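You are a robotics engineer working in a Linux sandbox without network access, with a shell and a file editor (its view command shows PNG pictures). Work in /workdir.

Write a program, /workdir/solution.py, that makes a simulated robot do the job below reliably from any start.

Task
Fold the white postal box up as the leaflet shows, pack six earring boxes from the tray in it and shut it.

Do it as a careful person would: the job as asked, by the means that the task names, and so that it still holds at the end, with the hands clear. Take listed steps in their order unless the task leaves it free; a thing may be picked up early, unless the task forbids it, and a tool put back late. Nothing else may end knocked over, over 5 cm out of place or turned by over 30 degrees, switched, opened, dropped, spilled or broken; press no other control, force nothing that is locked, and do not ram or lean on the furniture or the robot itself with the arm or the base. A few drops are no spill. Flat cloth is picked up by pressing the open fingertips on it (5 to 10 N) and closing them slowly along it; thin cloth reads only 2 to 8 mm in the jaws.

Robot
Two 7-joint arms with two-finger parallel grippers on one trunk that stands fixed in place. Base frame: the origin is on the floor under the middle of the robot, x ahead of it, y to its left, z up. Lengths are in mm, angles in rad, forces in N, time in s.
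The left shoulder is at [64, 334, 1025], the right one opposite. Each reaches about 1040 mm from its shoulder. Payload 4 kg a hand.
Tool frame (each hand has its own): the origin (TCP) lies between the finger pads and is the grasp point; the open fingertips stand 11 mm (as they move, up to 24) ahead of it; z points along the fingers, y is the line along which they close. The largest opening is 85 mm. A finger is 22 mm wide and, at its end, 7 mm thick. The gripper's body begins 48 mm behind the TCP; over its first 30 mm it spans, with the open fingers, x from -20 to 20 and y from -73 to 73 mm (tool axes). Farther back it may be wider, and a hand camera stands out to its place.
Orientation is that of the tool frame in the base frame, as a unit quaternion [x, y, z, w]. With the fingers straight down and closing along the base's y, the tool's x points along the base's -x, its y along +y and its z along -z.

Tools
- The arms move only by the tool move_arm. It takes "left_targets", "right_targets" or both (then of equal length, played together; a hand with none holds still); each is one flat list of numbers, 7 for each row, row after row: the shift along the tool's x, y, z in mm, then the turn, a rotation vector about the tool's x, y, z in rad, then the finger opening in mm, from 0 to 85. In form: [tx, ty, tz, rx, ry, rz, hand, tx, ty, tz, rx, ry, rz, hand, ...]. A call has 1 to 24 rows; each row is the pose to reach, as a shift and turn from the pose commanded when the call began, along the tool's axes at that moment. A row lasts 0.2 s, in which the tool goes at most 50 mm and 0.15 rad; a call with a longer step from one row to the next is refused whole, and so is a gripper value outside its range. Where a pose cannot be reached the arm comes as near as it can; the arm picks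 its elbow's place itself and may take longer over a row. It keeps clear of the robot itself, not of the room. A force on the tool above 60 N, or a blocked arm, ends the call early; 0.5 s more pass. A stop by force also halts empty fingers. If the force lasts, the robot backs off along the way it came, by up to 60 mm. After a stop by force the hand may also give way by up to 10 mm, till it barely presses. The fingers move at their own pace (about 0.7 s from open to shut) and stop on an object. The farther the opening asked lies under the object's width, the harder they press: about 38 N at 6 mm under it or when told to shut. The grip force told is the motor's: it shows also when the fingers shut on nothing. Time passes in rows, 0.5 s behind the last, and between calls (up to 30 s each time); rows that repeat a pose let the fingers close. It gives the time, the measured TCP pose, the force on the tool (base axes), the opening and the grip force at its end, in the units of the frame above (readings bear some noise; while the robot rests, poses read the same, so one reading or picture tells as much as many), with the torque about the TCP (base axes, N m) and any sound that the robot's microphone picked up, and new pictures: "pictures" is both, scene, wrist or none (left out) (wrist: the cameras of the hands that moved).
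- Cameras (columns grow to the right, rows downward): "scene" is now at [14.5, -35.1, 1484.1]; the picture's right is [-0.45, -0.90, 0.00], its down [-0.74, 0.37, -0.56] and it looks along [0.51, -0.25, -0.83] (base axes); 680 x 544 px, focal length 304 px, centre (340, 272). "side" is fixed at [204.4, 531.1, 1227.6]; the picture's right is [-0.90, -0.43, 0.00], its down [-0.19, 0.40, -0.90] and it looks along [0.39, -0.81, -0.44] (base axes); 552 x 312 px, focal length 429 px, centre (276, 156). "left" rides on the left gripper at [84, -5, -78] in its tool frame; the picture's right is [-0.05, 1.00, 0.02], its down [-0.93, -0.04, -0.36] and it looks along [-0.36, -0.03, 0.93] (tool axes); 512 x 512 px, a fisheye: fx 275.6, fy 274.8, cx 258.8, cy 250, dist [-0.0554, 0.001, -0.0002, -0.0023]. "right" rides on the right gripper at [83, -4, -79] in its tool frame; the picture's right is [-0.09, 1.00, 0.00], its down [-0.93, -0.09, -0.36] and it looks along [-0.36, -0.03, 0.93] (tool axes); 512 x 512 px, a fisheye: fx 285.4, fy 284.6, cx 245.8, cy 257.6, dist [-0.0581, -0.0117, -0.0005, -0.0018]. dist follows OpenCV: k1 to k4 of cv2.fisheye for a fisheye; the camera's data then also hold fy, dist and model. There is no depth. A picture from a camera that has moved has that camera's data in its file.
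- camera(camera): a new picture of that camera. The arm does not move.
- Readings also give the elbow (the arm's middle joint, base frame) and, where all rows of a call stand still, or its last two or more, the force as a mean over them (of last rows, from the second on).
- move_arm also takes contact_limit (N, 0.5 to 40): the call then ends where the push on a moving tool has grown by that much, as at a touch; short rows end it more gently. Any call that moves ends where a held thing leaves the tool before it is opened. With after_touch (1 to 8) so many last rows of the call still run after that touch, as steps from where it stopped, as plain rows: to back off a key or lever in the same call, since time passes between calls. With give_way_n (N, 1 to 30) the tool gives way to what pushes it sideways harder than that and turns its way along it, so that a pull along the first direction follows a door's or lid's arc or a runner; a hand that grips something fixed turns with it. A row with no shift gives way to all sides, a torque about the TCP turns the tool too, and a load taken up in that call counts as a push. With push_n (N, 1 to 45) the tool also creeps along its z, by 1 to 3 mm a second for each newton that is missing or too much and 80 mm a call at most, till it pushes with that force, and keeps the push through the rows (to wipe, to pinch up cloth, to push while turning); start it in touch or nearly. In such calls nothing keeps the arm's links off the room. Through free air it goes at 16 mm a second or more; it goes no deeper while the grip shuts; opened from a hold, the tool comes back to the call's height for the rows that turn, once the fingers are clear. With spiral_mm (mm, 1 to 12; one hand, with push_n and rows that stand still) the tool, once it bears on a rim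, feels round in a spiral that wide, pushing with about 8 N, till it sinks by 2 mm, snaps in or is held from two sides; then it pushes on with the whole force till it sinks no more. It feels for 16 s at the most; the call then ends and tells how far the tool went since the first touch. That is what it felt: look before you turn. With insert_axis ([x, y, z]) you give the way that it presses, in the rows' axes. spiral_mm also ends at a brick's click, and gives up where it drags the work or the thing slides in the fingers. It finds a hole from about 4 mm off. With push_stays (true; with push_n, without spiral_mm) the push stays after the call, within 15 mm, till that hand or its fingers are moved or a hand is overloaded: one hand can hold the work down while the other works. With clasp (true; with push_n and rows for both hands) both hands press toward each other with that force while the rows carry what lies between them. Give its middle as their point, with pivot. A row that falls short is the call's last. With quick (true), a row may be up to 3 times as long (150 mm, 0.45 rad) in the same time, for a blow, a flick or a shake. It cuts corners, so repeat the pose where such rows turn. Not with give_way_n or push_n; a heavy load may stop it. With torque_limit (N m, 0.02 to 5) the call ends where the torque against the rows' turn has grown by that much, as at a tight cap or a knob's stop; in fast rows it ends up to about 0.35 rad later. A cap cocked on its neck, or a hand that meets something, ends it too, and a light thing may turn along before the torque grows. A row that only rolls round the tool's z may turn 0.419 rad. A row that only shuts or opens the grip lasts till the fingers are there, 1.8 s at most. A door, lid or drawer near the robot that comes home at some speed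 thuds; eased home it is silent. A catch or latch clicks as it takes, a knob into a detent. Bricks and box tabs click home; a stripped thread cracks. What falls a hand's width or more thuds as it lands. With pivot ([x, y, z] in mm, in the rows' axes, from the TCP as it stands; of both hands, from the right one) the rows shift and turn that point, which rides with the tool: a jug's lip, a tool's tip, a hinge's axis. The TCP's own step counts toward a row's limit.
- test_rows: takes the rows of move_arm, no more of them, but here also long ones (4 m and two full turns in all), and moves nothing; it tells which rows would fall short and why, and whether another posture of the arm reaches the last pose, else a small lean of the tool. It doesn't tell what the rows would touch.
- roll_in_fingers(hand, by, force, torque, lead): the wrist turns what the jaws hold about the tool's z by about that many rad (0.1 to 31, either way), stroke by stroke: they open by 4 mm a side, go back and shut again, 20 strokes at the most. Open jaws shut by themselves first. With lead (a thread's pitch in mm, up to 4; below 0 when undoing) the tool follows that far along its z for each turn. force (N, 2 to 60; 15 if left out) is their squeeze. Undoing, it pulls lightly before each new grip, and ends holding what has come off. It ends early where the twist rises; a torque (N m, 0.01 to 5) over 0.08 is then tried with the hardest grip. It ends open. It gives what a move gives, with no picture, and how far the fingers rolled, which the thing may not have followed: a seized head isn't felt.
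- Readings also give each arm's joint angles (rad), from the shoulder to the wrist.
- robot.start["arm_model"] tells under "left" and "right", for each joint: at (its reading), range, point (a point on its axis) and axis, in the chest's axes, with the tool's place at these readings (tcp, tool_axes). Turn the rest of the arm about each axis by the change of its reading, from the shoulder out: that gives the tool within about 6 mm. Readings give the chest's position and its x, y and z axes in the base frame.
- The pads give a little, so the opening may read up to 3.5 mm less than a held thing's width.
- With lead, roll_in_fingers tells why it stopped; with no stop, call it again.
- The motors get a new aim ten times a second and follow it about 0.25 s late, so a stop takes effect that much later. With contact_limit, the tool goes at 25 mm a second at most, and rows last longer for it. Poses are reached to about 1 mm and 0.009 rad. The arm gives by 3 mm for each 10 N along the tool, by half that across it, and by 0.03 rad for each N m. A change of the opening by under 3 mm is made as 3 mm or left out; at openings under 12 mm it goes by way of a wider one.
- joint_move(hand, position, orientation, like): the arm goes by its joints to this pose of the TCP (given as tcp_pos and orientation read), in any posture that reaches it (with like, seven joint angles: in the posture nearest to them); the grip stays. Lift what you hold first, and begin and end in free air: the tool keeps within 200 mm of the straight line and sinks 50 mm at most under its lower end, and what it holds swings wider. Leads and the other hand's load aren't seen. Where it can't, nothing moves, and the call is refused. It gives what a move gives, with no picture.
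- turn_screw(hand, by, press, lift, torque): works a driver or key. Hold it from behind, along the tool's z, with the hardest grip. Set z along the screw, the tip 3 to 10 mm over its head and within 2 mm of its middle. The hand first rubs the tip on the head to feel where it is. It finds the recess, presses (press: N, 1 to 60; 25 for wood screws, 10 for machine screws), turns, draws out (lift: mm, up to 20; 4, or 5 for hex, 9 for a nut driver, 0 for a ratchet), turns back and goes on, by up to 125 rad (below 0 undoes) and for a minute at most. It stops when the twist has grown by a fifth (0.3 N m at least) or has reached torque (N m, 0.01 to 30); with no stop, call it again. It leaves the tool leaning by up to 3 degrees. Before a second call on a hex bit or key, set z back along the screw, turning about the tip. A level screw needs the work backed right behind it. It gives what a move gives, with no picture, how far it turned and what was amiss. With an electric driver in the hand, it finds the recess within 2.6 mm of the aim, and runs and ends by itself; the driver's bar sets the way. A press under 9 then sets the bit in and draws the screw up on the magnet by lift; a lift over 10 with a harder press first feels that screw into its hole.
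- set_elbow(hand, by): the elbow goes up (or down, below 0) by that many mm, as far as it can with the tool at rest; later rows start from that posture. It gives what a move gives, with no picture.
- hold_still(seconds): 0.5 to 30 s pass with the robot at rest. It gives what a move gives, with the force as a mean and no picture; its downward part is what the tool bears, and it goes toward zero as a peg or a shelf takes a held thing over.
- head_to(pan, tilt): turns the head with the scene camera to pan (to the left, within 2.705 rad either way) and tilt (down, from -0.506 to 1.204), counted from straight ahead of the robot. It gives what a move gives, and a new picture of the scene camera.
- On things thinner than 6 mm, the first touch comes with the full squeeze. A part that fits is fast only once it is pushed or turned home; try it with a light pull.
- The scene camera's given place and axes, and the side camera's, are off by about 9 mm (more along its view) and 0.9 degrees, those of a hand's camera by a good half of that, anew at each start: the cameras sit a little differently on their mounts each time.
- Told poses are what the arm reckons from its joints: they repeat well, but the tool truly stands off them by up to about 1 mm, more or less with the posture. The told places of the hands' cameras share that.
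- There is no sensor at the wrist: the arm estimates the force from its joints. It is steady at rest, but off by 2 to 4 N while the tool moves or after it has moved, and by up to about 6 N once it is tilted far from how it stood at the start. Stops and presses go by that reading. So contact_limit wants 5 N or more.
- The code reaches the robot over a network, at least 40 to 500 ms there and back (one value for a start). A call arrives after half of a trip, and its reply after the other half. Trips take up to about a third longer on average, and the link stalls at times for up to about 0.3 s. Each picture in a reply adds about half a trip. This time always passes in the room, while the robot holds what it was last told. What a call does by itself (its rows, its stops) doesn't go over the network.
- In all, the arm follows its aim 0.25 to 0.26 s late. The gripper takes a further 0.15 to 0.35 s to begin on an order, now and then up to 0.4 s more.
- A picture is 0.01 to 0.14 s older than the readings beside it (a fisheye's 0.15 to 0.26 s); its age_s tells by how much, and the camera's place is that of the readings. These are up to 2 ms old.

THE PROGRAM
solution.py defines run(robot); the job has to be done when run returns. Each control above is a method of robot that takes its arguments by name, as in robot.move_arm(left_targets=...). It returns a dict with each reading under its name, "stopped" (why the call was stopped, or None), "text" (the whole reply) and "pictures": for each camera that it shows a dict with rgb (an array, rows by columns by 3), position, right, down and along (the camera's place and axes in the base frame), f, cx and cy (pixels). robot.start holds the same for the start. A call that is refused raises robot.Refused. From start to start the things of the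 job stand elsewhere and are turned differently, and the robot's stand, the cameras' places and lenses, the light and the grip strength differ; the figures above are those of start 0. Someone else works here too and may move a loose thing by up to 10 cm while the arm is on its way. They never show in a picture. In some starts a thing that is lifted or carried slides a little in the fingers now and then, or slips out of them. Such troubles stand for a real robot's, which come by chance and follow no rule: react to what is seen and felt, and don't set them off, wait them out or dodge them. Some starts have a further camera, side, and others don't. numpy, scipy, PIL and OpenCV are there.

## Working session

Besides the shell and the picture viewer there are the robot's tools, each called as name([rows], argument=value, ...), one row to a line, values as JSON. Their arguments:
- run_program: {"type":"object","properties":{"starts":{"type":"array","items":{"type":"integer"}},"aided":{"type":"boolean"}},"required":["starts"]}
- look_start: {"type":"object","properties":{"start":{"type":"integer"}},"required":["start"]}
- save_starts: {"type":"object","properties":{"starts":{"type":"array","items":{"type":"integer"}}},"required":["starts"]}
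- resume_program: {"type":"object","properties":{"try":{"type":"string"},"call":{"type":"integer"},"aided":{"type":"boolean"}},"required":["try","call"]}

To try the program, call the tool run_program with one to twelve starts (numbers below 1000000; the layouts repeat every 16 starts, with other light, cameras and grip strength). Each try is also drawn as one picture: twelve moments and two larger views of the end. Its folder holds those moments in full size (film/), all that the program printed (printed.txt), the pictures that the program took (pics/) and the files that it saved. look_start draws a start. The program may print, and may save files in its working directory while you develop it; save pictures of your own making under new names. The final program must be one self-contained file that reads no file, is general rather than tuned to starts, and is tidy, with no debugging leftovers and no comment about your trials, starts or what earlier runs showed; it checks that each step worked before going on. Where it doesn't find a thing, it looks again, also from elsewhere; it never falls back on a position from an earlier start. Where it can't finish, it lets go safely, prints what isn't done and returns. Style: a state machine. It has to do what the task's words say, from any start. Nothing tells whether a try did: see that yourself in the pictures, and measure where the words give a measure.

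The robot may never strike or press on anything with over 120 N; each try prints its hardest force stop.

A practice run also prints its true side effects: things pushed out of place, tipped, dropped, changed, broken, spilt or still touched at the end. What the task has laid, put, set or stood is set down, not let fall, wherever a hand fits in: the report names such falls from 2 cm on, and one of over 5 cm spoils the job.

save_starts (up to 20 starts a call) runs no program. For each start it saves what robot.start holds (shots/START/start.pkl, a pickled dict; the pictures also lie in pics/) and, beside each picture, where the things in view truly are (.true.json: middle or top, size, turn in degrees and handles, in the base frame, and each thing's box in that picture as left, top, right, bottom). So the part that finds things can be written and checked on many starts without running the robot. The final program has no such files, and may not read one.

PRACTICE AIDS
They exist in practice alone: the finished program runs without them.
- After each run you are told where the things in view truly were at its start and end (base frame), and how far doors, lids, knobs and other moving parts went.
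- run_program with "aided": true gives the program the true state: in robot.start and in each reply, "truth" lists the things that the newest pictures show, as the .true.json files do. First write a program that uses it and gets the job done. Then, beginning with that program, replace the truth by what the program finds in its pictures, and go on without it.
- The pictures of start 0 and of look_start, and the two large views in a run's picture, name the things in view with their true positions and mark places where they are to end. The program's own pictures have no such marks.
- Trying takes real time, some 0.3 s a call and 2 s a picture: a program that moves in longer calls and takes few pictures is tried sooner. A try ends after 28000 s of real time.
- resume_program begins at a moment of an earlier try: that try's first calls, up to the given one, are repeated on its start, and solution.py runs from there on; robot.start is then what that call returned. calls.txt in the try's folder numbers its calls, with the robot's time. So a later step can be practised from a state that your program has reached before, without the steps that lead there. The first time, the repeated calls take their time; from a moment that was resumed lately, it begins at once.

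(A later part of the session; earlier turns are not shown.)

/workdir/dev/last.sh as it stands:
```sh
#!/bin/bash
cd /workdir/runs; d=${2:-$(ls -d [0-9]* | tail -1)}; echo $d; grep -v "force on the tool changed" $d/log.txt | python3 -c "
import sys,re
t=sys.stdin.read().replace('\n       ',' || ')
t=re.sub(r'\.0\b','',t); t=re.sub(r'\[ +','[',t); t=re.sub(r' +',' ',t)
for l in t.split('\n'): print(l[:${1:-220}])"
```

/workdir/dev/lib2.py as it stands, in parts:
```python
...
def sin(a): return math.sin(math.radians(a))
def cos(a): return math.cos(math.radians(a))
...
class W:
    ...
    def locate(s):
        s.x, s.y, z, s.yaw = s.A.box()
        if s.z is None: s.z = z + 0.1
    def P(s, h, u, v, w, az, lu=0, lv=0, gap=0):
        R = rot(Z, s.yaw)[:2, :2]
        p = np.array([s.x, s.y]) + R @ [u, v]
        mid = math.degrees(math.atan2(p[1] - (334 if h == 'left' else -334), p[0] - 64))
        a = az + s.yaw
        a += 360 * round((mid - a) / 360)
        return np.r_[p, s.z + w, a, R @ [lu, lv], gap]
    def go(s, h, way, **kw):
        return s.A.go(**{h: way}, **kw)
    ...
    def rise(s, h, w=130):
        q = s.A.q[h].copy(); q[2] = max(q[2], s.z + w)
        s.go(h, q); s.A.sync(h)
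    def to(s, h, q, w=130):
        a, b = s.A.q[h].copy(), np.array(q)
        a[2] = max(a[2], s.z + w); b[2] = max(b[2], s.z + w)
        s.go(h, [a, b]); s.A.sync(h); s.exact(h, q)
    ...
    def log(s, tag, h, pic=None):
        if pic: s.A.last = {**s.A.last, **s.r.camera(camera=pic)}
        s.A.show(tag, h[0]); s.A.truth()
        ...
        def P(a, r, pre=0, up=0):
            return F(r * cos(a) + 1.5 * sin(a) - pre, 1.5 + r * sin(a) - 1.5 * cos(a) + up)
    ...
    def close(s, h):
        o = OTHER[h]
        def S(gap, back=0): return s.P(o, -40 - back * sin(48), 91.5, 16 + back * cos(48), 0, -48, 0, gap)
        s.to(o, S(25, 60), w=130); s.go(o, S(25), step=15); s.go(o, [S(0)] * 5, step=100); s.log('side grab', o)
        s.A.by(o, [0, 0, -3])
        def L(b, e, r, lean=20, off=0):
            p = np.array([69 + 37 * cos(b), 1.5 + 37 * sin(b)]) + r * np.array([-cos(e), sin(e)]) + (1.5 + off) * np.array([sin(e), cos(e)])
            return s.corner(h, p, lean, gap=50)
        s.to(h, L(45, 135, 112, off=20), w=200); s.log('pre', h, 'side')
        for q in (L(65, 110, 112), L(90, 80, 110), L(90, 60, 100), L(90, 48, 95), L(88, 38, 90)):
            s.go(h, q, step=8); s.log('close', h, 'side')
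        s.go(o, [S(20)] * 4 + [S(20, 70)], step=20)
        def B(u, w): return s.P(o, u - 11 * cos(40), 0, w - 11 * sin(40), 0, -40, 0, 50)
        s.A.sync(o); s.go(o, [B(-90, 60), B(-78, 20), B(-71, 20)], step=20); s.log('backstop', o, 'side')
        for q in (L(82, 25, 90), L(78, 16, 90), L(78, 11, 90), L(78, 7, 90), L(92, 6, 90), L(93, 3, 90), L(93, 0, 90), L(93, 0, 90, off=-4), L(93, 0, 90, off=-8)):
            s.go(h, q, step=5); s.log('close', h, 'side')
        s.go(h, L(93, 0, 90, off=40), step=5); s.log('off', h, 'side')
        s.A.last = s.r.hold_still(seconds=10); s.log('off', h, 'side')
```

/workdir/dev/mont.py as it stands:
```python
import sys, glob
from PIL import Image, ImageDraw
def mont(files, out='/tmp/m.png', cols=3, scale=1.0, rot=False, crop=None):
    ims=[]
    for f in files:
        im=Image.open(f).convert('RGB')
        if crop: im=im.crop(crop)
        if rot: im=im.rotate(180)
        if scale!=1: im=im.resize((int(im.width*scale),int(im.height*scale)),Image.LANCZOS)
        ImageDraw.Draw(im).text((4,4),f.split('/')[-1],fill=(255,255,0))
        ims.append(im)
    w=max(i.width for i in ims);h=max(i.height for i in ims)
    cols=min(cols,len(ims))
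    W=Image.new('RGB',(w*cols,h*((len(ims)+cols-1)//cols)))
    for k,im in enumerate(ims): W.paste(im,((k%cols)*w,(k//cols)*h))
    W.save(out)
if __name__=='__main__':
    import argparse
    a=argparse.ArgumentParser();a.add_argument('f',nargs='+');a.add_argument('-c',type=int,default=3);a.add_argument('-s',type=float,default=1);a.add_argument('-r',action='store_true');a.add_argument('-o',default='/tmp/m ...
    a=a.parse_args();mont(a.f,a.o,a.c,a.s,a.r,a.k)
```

```bash
cd /workdir; dev/last.sh 230 | sed -E 's/ (lfe|rfe|fw|iw|wt|lbe|rbe)=[-0-9.]*//g' | grep -v "held t\|lid frame\| first t\| top t"
```

```text
032_start1
[5] tipped t=472.6 | r [396.4 51.8 748.7] e=[0.7 -0.4 -0.4] f=[1.4 0.2 1. ] g=0 || [423, -87, 781] 89 38 bw=39.6 ls=91.7 l=3.7 lf=1.5 
[8] hold t=477.9 | r [396.9 52.8 741. ] e=[0. 0. 0.] f=[-1.9 -4.6 40.9] g=0 || [424, -83, 787] 89 42 bw=39.7 ls=91.7 l=2.5 lf=1.4 
[12] edge t=485.9 | l [554.5 77. 737.7] e=[4.7 -0.1 2.6] f=[6.2 -1. 0.4] g=40.9 || [424, -83, 787] 89 42 bw=39.7 ls=91.7 l=2.5 lf=1.4 
[14] lift t=493.2 | l [540.7 77.4 759.9] e=[3.2 0.1 0.4] f=[4.7 0.5 -1.6] g=40.9 || [424, -83, 787] 89 42 bw=39.7 ls=91.7 l=2.5 lf=1.4 rlw=60.2 
[16] rest t=511.6 | l [546.7 77.2 760.3] e=[-0.2 0. -0.3] f=[-1.1 -0.1 -0.1] g=40.9 || [424, -83, 787] 89 42 bw=39.7 ls=91.7 l=2.5 lf=1.4 rlw=102.3 
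[19] back t=519.8 | r [394. -4.9 803.5] e=[0. 0. 0.] f=[1.3 -0.4 0.9] g=0 || [424, -85, 783] 89 39 bw=39.4 ls=91.7 l=2.2 
[23] tipped t=531.5 | r [456.7 67.6 748.9] e=[0.1 -0.5 -0.1] f=[1.4 0.8 0.9] g=0 || [424, -85, 783] 89 39 bw=39.4 l=2.2 lf=1.4 rlw=102.3 rs=91.8 
[26] hold t=536.8 | r [457.5 68.2 740.7] e=[0. 0. 0.] f=[0.5 -5.6 40.1] g=0 || [424, -84, 786] 89 41 bw=39.5 l=2 lf=1.4 rlw=102.3 rs=91.8 
[30] edge t=548 | l [299.8 80.8 737.1] e=[-4.1 -0.4 2. ] f=[-8.8 0.7 7.7] g=41.2 || [424, -84, 786] 89 41 bw=39.5 l=2 lf=1.4 rlw=102.3 rs=91.8 
[32] lift t=555.2 | l [310.6 81.4 759.7] e=[-6.2 0.4 0.2] f=[-11.3 -0.3 2.9] g=40.9 || [423, -83, 786] 89 41 bw=39.5 llw=52.3 l=2 lf=1.4 rlw=102.3 rs=91.8 
[34] rest t=573.5 | l [307.5 81.5 760.6] e=[0.2 0.3 -0. ] f=[0.6 -1.4 -2. ] g=40.9 || [423, -83, 786] 89 41 bw=39.5 llw=103.1 l=2 lf=1.4 rlw=102.3 rs=91.8 
[37] back t=580.5 | r [449.8 -6.2 798.6] e=[0. 0. 0.] f=[0.7 -0.1 0.4] g=0 || [423, -85, 782] 89 39 bw=39.2 l=1.8 rlw=102.3 rs=91.8 
[41] tipped t=588.3 | r [426.6 69.5 749.5] e=[0.9 0.8 0.4] f=[2.7 -0.3 0.9] g=0 || [423, -85, 782] 89 39 bw=39.2 llw=103.1 ls=91.7 l=1.8 lf=1.4 rlw=102.3 
[44] hold t=593.5 | r [428. 72.7 739.6] e=[0. 0. 0.] f=[-1.1 -10.1 42.3] g=0 || [423, -83, 785] 89 41 bw=39.3 llw=103.1 l=1.8 lf=1.4 rlw=102.3 rs=91.8 
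[49] edge t=606.6 | l [428.6 173.2 737.2] e=[1.2 3.2 2.1] f=[0.5 5.8 7. ] g=40.9 || [424, -83, 785] 89 41 bw=39.3 llw=103.1 l=1.8 lf=1.3 rlw=102.3 
[51] lift t=614.3 | l [427.5 160.4 760.9] e=[0.3 4.9 1.4] f=[0.8 9.8 5.3] g=40.9 || [424, -83, 785] 89 41 bw=39.3 llw=103.1 l=1.8 lf=58 rlw=102.3 
[53] rest t=632.2 | l [427.1 165.5 760.6] e=[-0.2 -0.2 -0. ] f=[0. -1.1 0.3] g=40.3 || [424, -83, 785] 89 41 bw=39.3 llw=103.1 l=1.8 lf=101.2 rlw=102.3 
[56] back t=638.8 | r [419.7 -3.7 802.5] e=[0. 0. 0.] f=[0.1 -0.4 -0.4] g=0 || [424, -85, 782] 89 39 bw=39.1 ls=91.7 rs=91.8 
[62] side grab t=650.9 | r [332.7 -124.4 753.6] e=[0.9 -1. 0.5] f=[2. 0.9 1. ] g=0 || [424, -85, 782] 89 39 bw=39.1 ls=91.7 rs=91.8 
[66] pre t=655.9 | l [428.5 114. 824.6] e=[1. -0.9 -0.4] f=[2.3 -0.8 -1.5] g=50.4 || [424, -85, 782] 89 39 llw=103.1 ls=91.7 l=1.6 lf=101.2 
[67] close t=659.1 | l [427.1 49.4 873.2] e=[0.7 -0.3 0.1] f=[1.6 0.6 -0.8] g=50.4 || [424, -85, 782] 89 39 bw=39.1 ls=91.7 l=1.6 lf=101.2 
[68] close t=662.2 | l [425.2 -23.5 880.4] e=[0.1 -0.2 -0. ] f=[0.8 0.3 -0.7] g=50.4 || [424, -85, 782] 89 39 bw=39.1 ls=91.7 rs=91.8 
[69] close t=664.3 | l [425.3 -55. 859. ] e=[0.7 -0.7 -0.2] f=[1.2 -0.6 -1. ] g=50.4 || [424, -85, 782] 89 39 bw=39.1 ls=91.7 rs=91.8 
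[70] close t=666.1 | l [424.6 -69. 843.2] e=[0.3 -0.9 -0.3] f=[1.2 0.7 -0.1] g=50.4 || [424, -85, 782] 89 39 bw=39.1 ls=91.7 rs=91.8 
[71] close t=667.8 | l [424.5 -74.3 828.2] e=[0.3 0. -0.2] f=[0.2 0.6 -0.5] g=50.4 || [424, -85, 782] 89 39 bw=39.1 ls=91.7 rs=91.8 
[73] backstop t=673.1 | r [421.9 -163.8 749.3] e=[-0.7 0.7 -0.7] f=[3.1 0.8 0.2] g=50 || [424, -85, 782] 89 39 bw=39.1 ls=91.7 rs=91.8 
[74] close t=675 | l [424.3 -81.6 810.8] e=[0.2 -0.2 -0.1] f=[1.8 -0.1 0.5] g=50.4 || [424, -85, 782] 89 39 bw=39.1 ls=91.7 rs=91.8 
[75] close t=676.7 | l [424.7 -84.6 797.6] e=[0.7 -0.6 0.3] f=[0.2 -0.8 0.2] g=50.4 || [424, -85, 782] 89 39 bw=39.1 ls=91.7 rs=91.8 
[76] close t=678.4 | l [425.1 -86.1 789.1] e=[1.1 -0.1 -0.6] f=[1.5 -0.6 -0.3] g=50.4 || [424, -85, 782] 89 39 bw=39.1 ls=91.7 rs=91.8 
[77] close t=679.9 | l [424.5 -87.5 783.5] e=[0.5 -0.4 -0. ] f=[1.1 -0.8 0.2] g=50.4 || [423, -98, 760] 89 18 bw=39.1 ls=91.6 rs=91.8 
[78] close t=681.4 | l [424.1 -96.7 783. ] e=[0.3 -0.4 0.3] f=[1.5 0.3 -0.3] g=50.4 || [423, -99, 755] 89 14 bw=39.4 ls=91.6 rs=91.8 
[79] close t=682.6 | l [423.7 -97.8 777.9] e=[-0.1 -0.4 -0.1] f=[1.9 -0.6 0.1] g=50.4 || [423, -99, 755] 89 14 bw=39.4 ls=91.6 rs=91.8 
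[80] close t=683.9 | l [424.6 -97.9 773.5] e=[0.8 -0.3 0.2] f=[1.1 0.1 -0.5] g=50.4 || [423, -99, 755] 89 14 bw=39.4 ls=91.6 rs=91.8 
[81] close t=685.2 | l [424.7 -98.4 769.6] e=[0.9 -0.8 0.3] f=[0.6 0.2 0.3] g=50.4 || [423, -99, 755] 89 14 bw=39.4 ls=91.6 rs=91.8 
[82] close t=686.5 | l [423.9 -98.2 765.4] e=[0.1 -0.6 0.1] f=[1.5 -0.8 -1. ] g=50.4 || [423, -99, 755] 89 14 bw=39.4 ls=91.6 rs=91.8 
[83] off t=689.6 | l [423.8 -98. 813.7] e=[0. -0.4 0.4] f=[0.8 0.6 -1.1] g=50.4 || [423, -99, 755] 89 14 bw=39.4 ls=91.6 rs=91.8 
[83] off t=700.7 | l [423.9 -97.8 813.3] e=[0.1 -0.2 -0. ] f=[0.8 0.6 -1.1] g=50.4 || [423, -99, 755] 89 14 bw=39.4 ls=91.6 rs=91.8 
```

```bash
cd /workdir/dev; grep -A1 " 638.8" ../runs/032_start1/calls.txt; cat >> lib2.py <<'E'
    def untip(s, h):
        T = [t for t in s.A.last['truth'] if t['name'] == 'white postal box'][0]
        s.locate(); s.z = 737.1
        d = np.array([cos(s.yaw), sin(s.yaw)])
        s.x, s.y = np.array(T['centre'][:2]) - 69 * (1 - cos(T['tilt'])) * d
        way = [s.P(h, 69 - 60 * cos(a) + 8 * sin(a), 0, 3 + 3 + 60 * sin(a), -90, 0.2 * a) for a in (60, 50, 40, 30, 20, 10, 0, -4)]
        s.to(h, way[0], w=170); s.go(h, way, step=6); s.log('untipped', h, 'side')
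        s.rise(h, 150); s.log('free', h, 'scene'); s.locate()
E
cat > e7.py <<'E'
def run(robot):
    w = W(robot); A = w.A
    w.untip('right')
    w.close('left')
E
cat lib1.py lib2.py e7.py > ../solution.py
```

```text
284 638.8 s move_arm
285 639.1 s camera
```

resume_program(try="032_start1", call=285, aided=true)

```text
start 1: the program ran to its end; ended at 710 s after 52 calls; force stops 0; side effects: none; picture: runs/033_start1/film.png
truly, at the start (base frame, mm): white postal box middle [412.0, -138.0, 739.0], turned -90.0 degrees; earring box middle [409.0, -324.0, 749.0], turned -1.0 degrees; white postal box inside top [414.0, -138.0, 740.0], turned -90.0 degrees; earring box middle [477.0, -338.0, 749.0], turned 33.0 degrees; earring box middle [410.0, -404.0, 749.0], turned 84.0 degrees; earring box middle [473.0, -401.0, 749.0], turned -71.0 degrees; earring box middle [570.0, -402.0, 749.0], turned -66.0 degrees; earring box middle [556.0, -318.0, 749.0], turned 87.0 degrees; white postal box left side middle [412.0, -28.0, 739.0], turned to 0.0 degrees (shut 90.0, open 0.0); white postal box left front ear middle [323.0, -29.0, 739.0], turned to 0.0 degrees (shut 90.0, open 0.0); white postal box left back ear middle [499.0, -28.0, 739.0], turned to 0.0 degrees (shut 90.0, open 0.0); white postal box front wall middle [325.0, -139.0, 739.0], turned to -0.0 degrees (shut 90.0, open 0.0); white postal box wall top middle [303.0, -139.0, 739.0], turned to -0.0 degrees (shut 90.0, open 0.0); white postal box inner wall middle [281.0, -139.0, 739.0], turned to 0.0 degrees (shut 90.0, open 0.0); white postal box back wall middle [500.0, -138.0, 739.0], turned to -0.0 degrees (shut 90.0, open 0.0); white postal box left lid wing middle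 [585.0, -37.0, 739.0], turned to 0.0 degrees (shut 90.0, open 0.0)
truly, at the end (base frame, mm): white postal box middle [423.0, -73.0, 739.0], turned -8.0 degrees; earring box middle [409.0, -324.0, 749.0], turned -1.0 degrees; white postal box inside top [423.0, -71.0, 740.0], turned -8.0 degrees; earring box middle [477.0, -338.0, 749.0], turned 33.0 degrees; earring box middle [410.0, -404.0, 749.0], turned 84.0 degrees; earring box middle [473.0, -401.0, 749.0], turned -71.0 degrees; earring box middle [570.0, -402.0, 749.0], turned -66.0 degrees; earring box middle [556.0, -318.0, 749.0], turned 87.0 degrees; white postal box front wall middle [413.0, -142.0, 757.0], turned to 89.2 degrees (shut 90.0, open 0.0); white postal box wall top middle [414.0, -138.0, 776.0], turned to 90.4 degrees (shut 90.0, open 0.0); white postal box inner wall middle [414.0, -135.0, 758.0], turned to 88.5 degrees (shut 90.0, open 0.0); white postal box right side middle [513.0, -85.0, 757.0], turned to 91.8 degrees (shut 90.0, open 0.0); white postal box left side middle [332.0, -60.0, 757.0], turned to 91.6 degrees (shut 90.0, open 0.0); white postal box right back ear middle [500.0, -18.0, 756.0], turned to 93.0 degrees (shut 90.0, open 0.0); white postal box left back ear middle [362.0, -1.0, 756.0], turned to 96.2 degrees (shut 90.0, open 0.0); white postal box back wall middle [434.0, 11.0, 749.0], turned to 34.0 degrees (shut 90.0, open 0.0)
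truly, parts that move: white postal box left side turns from 90 (shut) to 0 (open) degrees: 0 at the start, 0 to 91.7 on the way, 91.6 at the end; white postal box left front ear turns from 90 (shut) to 0 (open) degrees: 0 at the start, 0 to 0 on the way, 0 at the end; white postal box left back ear turns from 90 (shut) to 0 (open) degrees: 0 at the start, 0 to 96.8 on the way, 96.2 at the end; white postal box front wall turns from 90 (shut) to 0 (open) degrees: -0 at the start, -0 to 89.2 on the way, 89.2 at the end; white postal box wall top turns from 90 (shut) to 0 (open) degrees: -0 at the start, -0 to 90.6 on the way, 90.4 at the end; white postal box inner wall turns from 90 (shut) to 0 (open) degrees: 0 at the start, 0 to 88.5 on the way, 88.5 at the end; white postal box back wall turns from 90 (shut) to 0 (open) degrees: -0 at the start, -0 to 44.4 on the way, 34 at the end; white postal box left lid wing turns from 90 (shut) to 0 (open) degrees: 0 at the start, 0 to 171.7 on the way, 103.1 at the end
```

```bash
cd /workdir; dev/last.sh 230 | sed -E 's/ (lfe|rfe|fw|iw|wt|lbe|rbe)=[-0-9.]*//g' | grep -v "held t\|lid frame\| first t\| top t"; python dev/mont.py -c 4 -s 1.5 -k 150 120 400 312 $(ls runs/033_start1/pics/*side.png | tail -18 | sed -n '1p;3p;5p;7p;8p;9p;11p;12p;14p;16p;17p;18p')
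```

```text
033_start1
[4] untipped t=648 | r [424.3 -91.9 739.6] e=[0.4 -0.1 0.6] f=[0.8 -0.7 3.2] g=0 || [423, -102, 739] 89 0 bw=40.6 ls=91.7 rs=91.8 
[5] free t=650 | r [423.9 -92. 887.8] e=[0. 0. 0.] f=[0.4 -0.3 0.3] g=0 || [423, -102, 739] 89 0 bw=40.6 llw=103.1 l=2.9 lf=101.2 rlw=102.2 
[10] side grab t=660.1 | r [330.8 -140.9 753.4] e=[0. -0.5 0.3] f=[2.7 3.1 1.1] g=0 || [419, -69, 739] 81 0 ls=91.6 l=3 lf=101.2 rs=91.8 
[14] pre t=664.8 | l [426. 97.1 824.6] e=[-0.5 -0.8 -0.4] f=[2.3 -0.8 -1.3] g=50 || [422, -75, 742] 83 3 llw=103.1 ls=91.6 l=2.5 lf=99.6 rlw=102.2 
[15] close t=668.1 | l [426.2 31.8 873.4] e=[0.8 -0.9 0.2] f=[2.6 -0.2 -1.1] g=50 || [422, -74, 739] 82 0 llw=103.1 ls=91.6 l=2.5 lf=99.6 rlw=102.2 
[16] close t=671.2 | l [424.5 -40.6 879.7] e=[0.5 -0.3 -0.7] f=[1.1 -0.6 -0.3] g=50 || [422, -74, 739] 82 0 bw=33.7 llw=103.1 ls=91.6 l=2.5 
[17] close t=673.3 | l [424. -71.4 858.1] e=[0.4 -0.1 -1.1] f=[1. -0.7 -0.7] g=50 || [422, -74, 739] 82 0 bw=33.7 ls=91.6 rs=91.8 
[18] close t=675 | l [423.8 -86.1 843.5] e=[0.5 -1. 0. ] f=[0.2 0.7 -0.1] g=50 || [422, -74, 739] 82 0 bw=33.7 ls=91.6 rs=91.8 
[19] close t=676.7 | l [423.8 -91.5 827.6] e=[0.7 -0.1 -0.8] f=[0.9 -0.5 -0.1] g=50 || [422, -74, 739] 82 0 bw=33.7 ls=91.6 rs=91.8 
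[21] backstop t=681.9 | r [421.5 -180.6 749.7] e=[-0.1 0.8 -0.3] f=[1.3 0.8 0.9] g=50.4 || [423, -73, 739] 82 0 bw=34 ls=91.6 rs=91.8 
[22] close t=683.8 | l [424. -99.1 809.8] e=[0.9 -0.7 -1.1] f=[1. 0.4 -0.9] g=50 || [423, -73, 739] 82 0 bw=34 ls=91.6 rs=91.8 
[23] close t=685.5 | l [424. -101. 796.4] e=[1. 0.1 -0.9] f=[0.7 -0.6 -0.2] g=50 || [423, -73, 739] 82 0 bw=34 ls=91.6 rs=91.8 
[24] close t=687 | l [424.2 -103.1 788.7] e=[1.2 -0.1 -1. ] f=[0.6 -0.7 -0.1] g=50 || [423, -73, 739] 82 0 bw=34 ls=91.6 rs=91.8 
[25] close t=688.4 | l [424.2 -104.5 783. ] e=[1.3 -0.4 -0.5] f=[0.7 -0.3 -0.1] g=50 || [423, -73, 739] 82 0 bw=34 ls=91.6 rs=91.8 
[26] close t=689.9 | l [423.8 -112.7 782. ] e=[1. 0.6 -0.8] f=[1.3 0.1 -1.2] g=50 || [423, -73, 739] 82 0 bw=34 ls=91.6 rs=91.8 
[27] close t=691.1 | l [424.1 -114.4 777.2] e=[1.4 0. -0.8] f=[0.8 0.9 0.1] g=50 || [423, -73, 739] 82 0 bw=34 ls=91.6 rs=91.8 
[28] close t=692.5 | l [424.2 -114.8 772.9] e=[1.5 -0.2 -0.4] f=[2.6 1. 0.8] g=50 || [423, -73, 739] 82 0 bw=34 ls=91.6 rs=91.8 
[29] close t=693.8 | l [424.6 -114.6 768.5] e=[1.8 -0. -0.8] f=[1.4 -0.2 0.4] g=50 || [423, -73, 739] 82 0 bw=34 ls=91.6 rs=91.8 
[30] close t=695 | l [423.5 -114.4 764.4] e=[0.7 0.2 -0.9] f=[2.8 -1.8 -0.2] g=50 || [423, -73, 739] 82 0 bw=34 ls=91.6 rs=91.8 
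[31] off t=698.1 | l [423.2 -114.7 812.5] e=[0.5 -0.1 -0.8] f=[1.8 -0.8 -2. ] g=50 || [423, -73, 739] 82 0 bw=34 ls=91.6 rs=91.8 
[31] off t=709.2 | l [423.4 -114.7 812.4] e=[0.7 -0.1 -0.9] f=[1.8 -0.7 -2.1] g=50 || [423, -73, 739] 82 0 bw=34 ls=91.6 rs=91.8 
```

View /tmp/m.png

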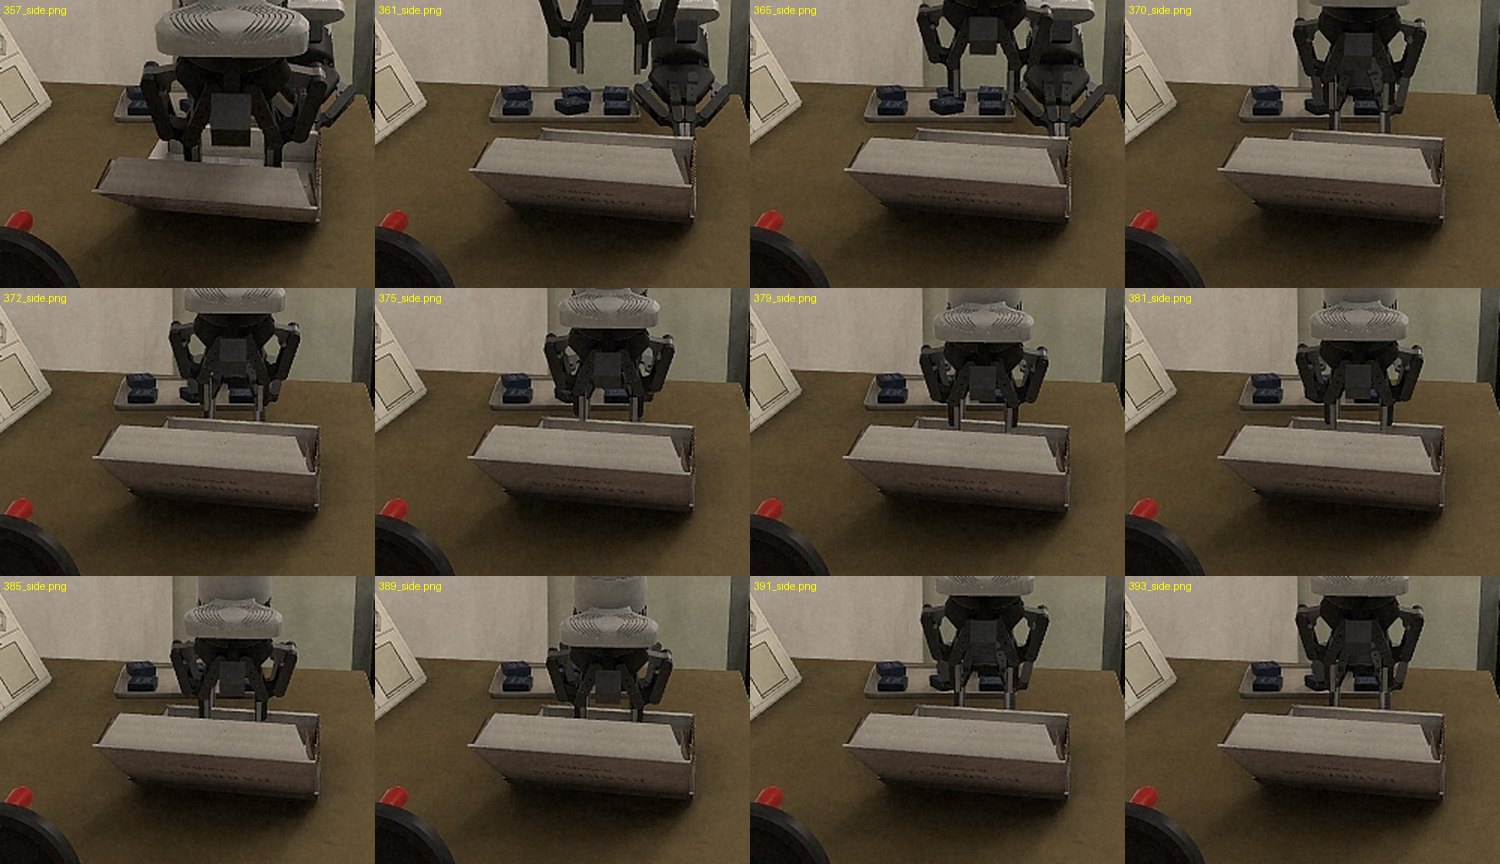

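```bash
cd /workdir/dev; grep -A1 " 650.0" ../runs/033_start1/calls.txt; sed -i 's/def S(gap, back=0): return s.P(o, -40 - back \* sin(48), 91.5, 16 + back \* cos(48), 0, -48, 0, gap)/def S(gap, back=0): return s.P(o, -22 - back * sin(45), 91.5, 29 + back * cos(45), 0, -45, 0, gap)/; s/L(90, 48, 95), L(88, 38, 90))/L(90, 44, 95))/; s/L(45, 135, 112, off=20)/L(38, 140, 112, off=25)/' lib2.py; cat > e7.py <<'E'
def run(robot):
    w = W(robot); A = w.A
    w.locate()
    w.close('left')
E
cat lib1.py lib2.py e7.py > ../solution.py
```

```text
291 650.0 s move_arm
292 650.2 s camera
```

resume_program(try="033_start1", call=292, aided=true)

```text
start 1: the program ran to its end; ended at 710 s after 44 calls; force stops 0; side effects: post box lid is still touched; picture: runs/034_start1/film.png
truly, at the start (base frame, mm): white postal box middle [412.0, -138.0, 739.0], turned -90.0 degrees; earring box middle [409.0, -324.0, 749.0], turned -1.0 degrees; white postal box inside top [414.0, -138.0, 740.0], turned -90.0 degrees; earring box middle [477.0, -338.0, 749.0], turned 33.0 degrees; earring box middle [410.0, -404.0, 749.0], turned 84.0 degrees; earring box middle [473.0, -401.0, 749.0], turned -71.0 degrees; earring box middle [570.0, -402.0, 749.0], turned -66.0 degrees; earring box middle [556.0, -318.0, 749.0], turned 87.0 degrees; white postal box left side middle [412.0, -28.0, 739.0], turned to 0.0 degrees (shut 90.0, open 0.0); white postal box left front ear middle [323.0, -29.0, 739.0], turned to 0.0 degrees (shut 90.0, open 0.0); white postal box left back ear middle [499.0, -28.0, 739.0], turned to 0.0 degrees (shut 90.0, open 0.0); white postal box front wall middle [325.0, -139.0, 739.0], turned to -0.0 degrees (shut 90.0, open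 0.0); white postal box wall top middle [303.0, -139.0, 739.0], turned to -0.0 degrees (shut 90.0, open 0.0); white postal box inner wall middle [281.0, -139.0, 739.0], turned to 0.0 degrees (shut 90.0, open 0.0); white postal box back wall middle [500.0, -138.0, 739.0], turned to -0.0 degrees (shut 90.0, open 0.0); white postal box left lid wing middle [585.0, -37.0, 739.0], turned to 0.0 degrees (shut 90.0, open 0.0)
truly, at the end (base frame, mm): white postal box middle [424.0, -102.0, 739.0], turned -1.0 degrees; earring box middle [409.0, -324.0, 749.0], turned -1.0 degrees; earring box middle [477.0, -338.0, 749.0], turned 33.0 degrees; earring box middle [410.0, -404.0, 749.0], turned 84.0 degrees; earring box middle [473.0, -401.0, 749.0], turned -71.0 degrees; earring box middle [570.0, -402.0, 749.0], turned -66.0 degrees; earring box middle [556.0, -318.0, 749.0], turned 87.0 degrees; white postal box front wall middle [422.0, -172.0, 757.0], turned to 89.2 degrees (shut 90.0, open 0.0); white postal box wall top middle [422.0, -168.0, 776.0], turned to 90.6 degrees (shut 90.0, open 0.0); white postal box inner wall middle [422.0, -165.0, 758.0], turned to 88.3 degrees (shut 90.0, open 0.0); white postal box lid middle [424.0, -87.0, 800.0], turned to 75.6 degrees (shut 90.0, open 0.0); white postal box lid flap middle [423.0, -149.0, 810.0], turned to 101.1 degrees (shut 90.0, open 0.0); white postal box left lid wing middle [340.0, -93.0, 789.0], turned to 103.0 degrees (shut 90.0, open 0.0); white postal box right lid wing middle [508.0, -96.0, 789.0], turned to 102.2 degrees (shut 90.0, open 0.0); white postal box back wall middle [425.0, -31.0, 757.0], turned to 81.8 degrees (shut 90.0, open 0.0); white postal box left side middle [332.0, -100.0, 757.0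], turned to 90.1 degrees (shut 90.0, open 0.0)
truly, parts that move: white postal box left side turns from 90 (shut) to 0 (open) degrees: 0 at the start, 0 to 91.7 on the way, 90.1 at the end; white postal box left front ear turns from 90 (shut) to 0 (open) degrees: 0 at the start, 0 to 0 on the way, 0 at the end; white postal box left back ear turns from 90 (shut) to 0 (open) degrees: 0 at the start, 0 to 96.3 on the way, 96.3 at the end; white postal box front wall turns from 90 (shut) to 0 (open) degrees: -0 at the start, -0 to 89.2 on the way, 89.2 at the end; white postal box wall top turns from 90 (shut) to 0 (open) degrees: -0 at the start, -0 to 90.6 on the way, 90.6 at the end; white postal box inner wall turns from 90 (shut) to 0 (open) degrees: 0 at the start, 0 to 88.3 on the way, 88.3 at the end; white postal box back wall turns from 90 (shut) to 0 (open) degrees: -0 at the start, -0 to 91.2 on the way, 81.8 at the end; white postal box left lid wing turns from 90 (shut) to 0 (open) degrees: 0 at the start, 0 to 103.1 on the way, 103 at the end
```

```bash
cd /workdir; dev/last.sh 230 | sed -E 's/ (lfe|rfe|fw|iw|wt|lbe|rbe)=[-0-9.]*//g' | grep -v "held t\|lid frame\| first t\| top t"; python dev/mont.py -c 4 -s 1.5 -k 150 120 400 312 $(ls runs/034_start1/pics/*side.png | tail -17 | sed -n '1p;3p;5p;6p;7p;8p;10p;11p;13p;15p;16p;17p')
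```

```text
034_start1
[5] side grab t=659.9 | r [331.5 -122.5 765.8] e=[0.4 -0.1 -0.3] f=[3.7 1.7 1.7] g=2.9 || [423, -101, 740] 89 1 bw=40.6 llw=103.1 ls=91.3 lf=101.2 rs=91.8 
[9] pre t=664.6 | l [426.9 109.4 808.8] e=[0.2 0.1 -0.5] f=[0.9 -0.6 -1.3] g=50 || [423, -101, 740] 89 1 llw=103.1 ls=91.3 l=2.9 lf=101.2 rlw=102.2 
[10] close t=668.4 | l [425.6 32.8 873.2] e=[0.2 0.1 0.1] f=[1.5 0.2 -2. ] g=50 || [423, -101, 740] 89 1 llw=103.1 ls=91.3 l=6.4 lf=101.2 rlw=102.2 
[11] close t=671.4 | l [424.3 -40.1 880.4] e=[0.2 0.2 -0. ] f=[1.3 1.4 -0.8] g=50 || [424, -101, 740] 89 1 llw=103.1 ls=91.3 l=10 lf=101.2 rlw=102.2 
[12] close t=673.5 | l [424. -71.2 859.3] e=[0.5 0.1 0.1] f=[2.6 1.2 0.7] g=50 || [424, -101, 739] 89 0 llw=103.1 ls=90.5 l=29.1 lf=101.2 rlw=102.2 
[13] close t=675.4 | l [423.7 -89.5 838.5] e=[0.5 0.4 -0.4] f=[1.4 -0.4 0. ] g=50 || [424, -101, 739] 89 0 llw=103.1 ls=90.3 l=45.1 lf=101.2 rlw=102.2 
[15] backstop t=680.9 | r [421.4 -181.6 749. ] e=[-0.2 -0.2 -1.1] f=[2. 0.8 1.4] g=50.4 || [423, -102, 739] 89 0 bw=90.9 llw=103 l=44.7 lf=101.2 rlw=102.2 rs=91.8 
[16] close t=683.2 | l [423.8 -98.5 810.9] e=[0.8 -0.1 0. ] f=[0.4 0.2 1.1] g=50.4 || [423, -102, 739] 89 0 bw=90.9 llw=103 l=62.6 lf=101.2 rlw=102.2 
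[17] close t=684.9 | l [423.9 -101.3 797.8] e=[0.9 -0.2 0.5] f=[1.2 -0.1 2.1] g=50 || [424, -102, 739] 89 0 bw=90.9 llw=103 l=72.9 lf=101.2 rlw=102.2 
[18] close t=686.4 | l [423.3 -102.9 789.4] e=[0.4 0.1 -0.3] f=[1.5 -1. 0.6] g=50 || [424, -102, 739] 89 0 bw=90.9 llw=103 l=81 lf=101.1 rlw=102.2 
[19] close t=687.9 | l [423.7 -103.9 783.6] e=[0.8 0.2 0.1] f=[1.2 2.1 2.2] g=50.4 || [424, -102, 739] 89 0 bw=90.9 llw=103 l=86.6 lf=101.1 rlw=102.2 
[20] close t=689.3 | l [423. -112.9 782.4] e=[0.2 0.4 -0.3] f=[1.4 1.5 0.5] g=50.4 || [424, -102, 739] 89 0 bw=90.9 llw=103 ls=90.1 l=87.9 lf=101.1 rlw=102.2 
[21] close t=690.6 | l [423.5 -114.5 777.9] e=[0.7 -0.1 -0.1] f=[2.1 -0.3 0.2] g=50.4 || [424, -102, 739] 89 0 bw=90.9 llw=103 ls=90.1 l=91.9 lf=101.1 rlw=102.2 
[22] close t=691.9 | l [423.7 -114.2 776.9] e=[0.9 0.4 3.6] f=[0.8 1.3 6.4] g=50.4 || [424, -102, 739] 89 0 bw=90.9 llw=103 l=92.3 lf=101.2 rlw=102.2 rs=91.8 
[23] close t=693.1 | l [423.9 -114.3 776.6] e=[1.1 0.3 7.3] f=[0. 3. 12.1] g=51.1 || [424, -102, 739] 89 0 bw=91 llw=103 l=92.3 lf=101.3 rlw=102.2 rs=91.8 
[24] close t=694.4 | l [424.1 -114.6 776.4] e=[1.3 -0. 11.1] f=[-0.7 4.1 18.4] g=52 || [424, -102, 739] 89 0 bw=91.2 llw=103 l=92.1 lf=101.9 rlw=102.2 rs=91.8 
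[26] off t=698.2 | l [422.1 -114.2 813.6] e=[-0.6 0.4 0.3] f=[1.9 -0.4 -2.3] g=50 || [424, -102, 739] 89 0 bw=81.8 llw=103 ls=90.1 l=75.6 lf=101.1 rlw=102.2 
[26] off t=709.3 | l [422.3 -114.1 813.5] e=[-0.4 0.5 0.2] f=[2.1 -0.6 -2.1] g=50 || [424, -102, 739] 89 0 bw=81.8 llw=103 ls=90.1 l=75.6 lf=101.1 rlw=102.2 
```

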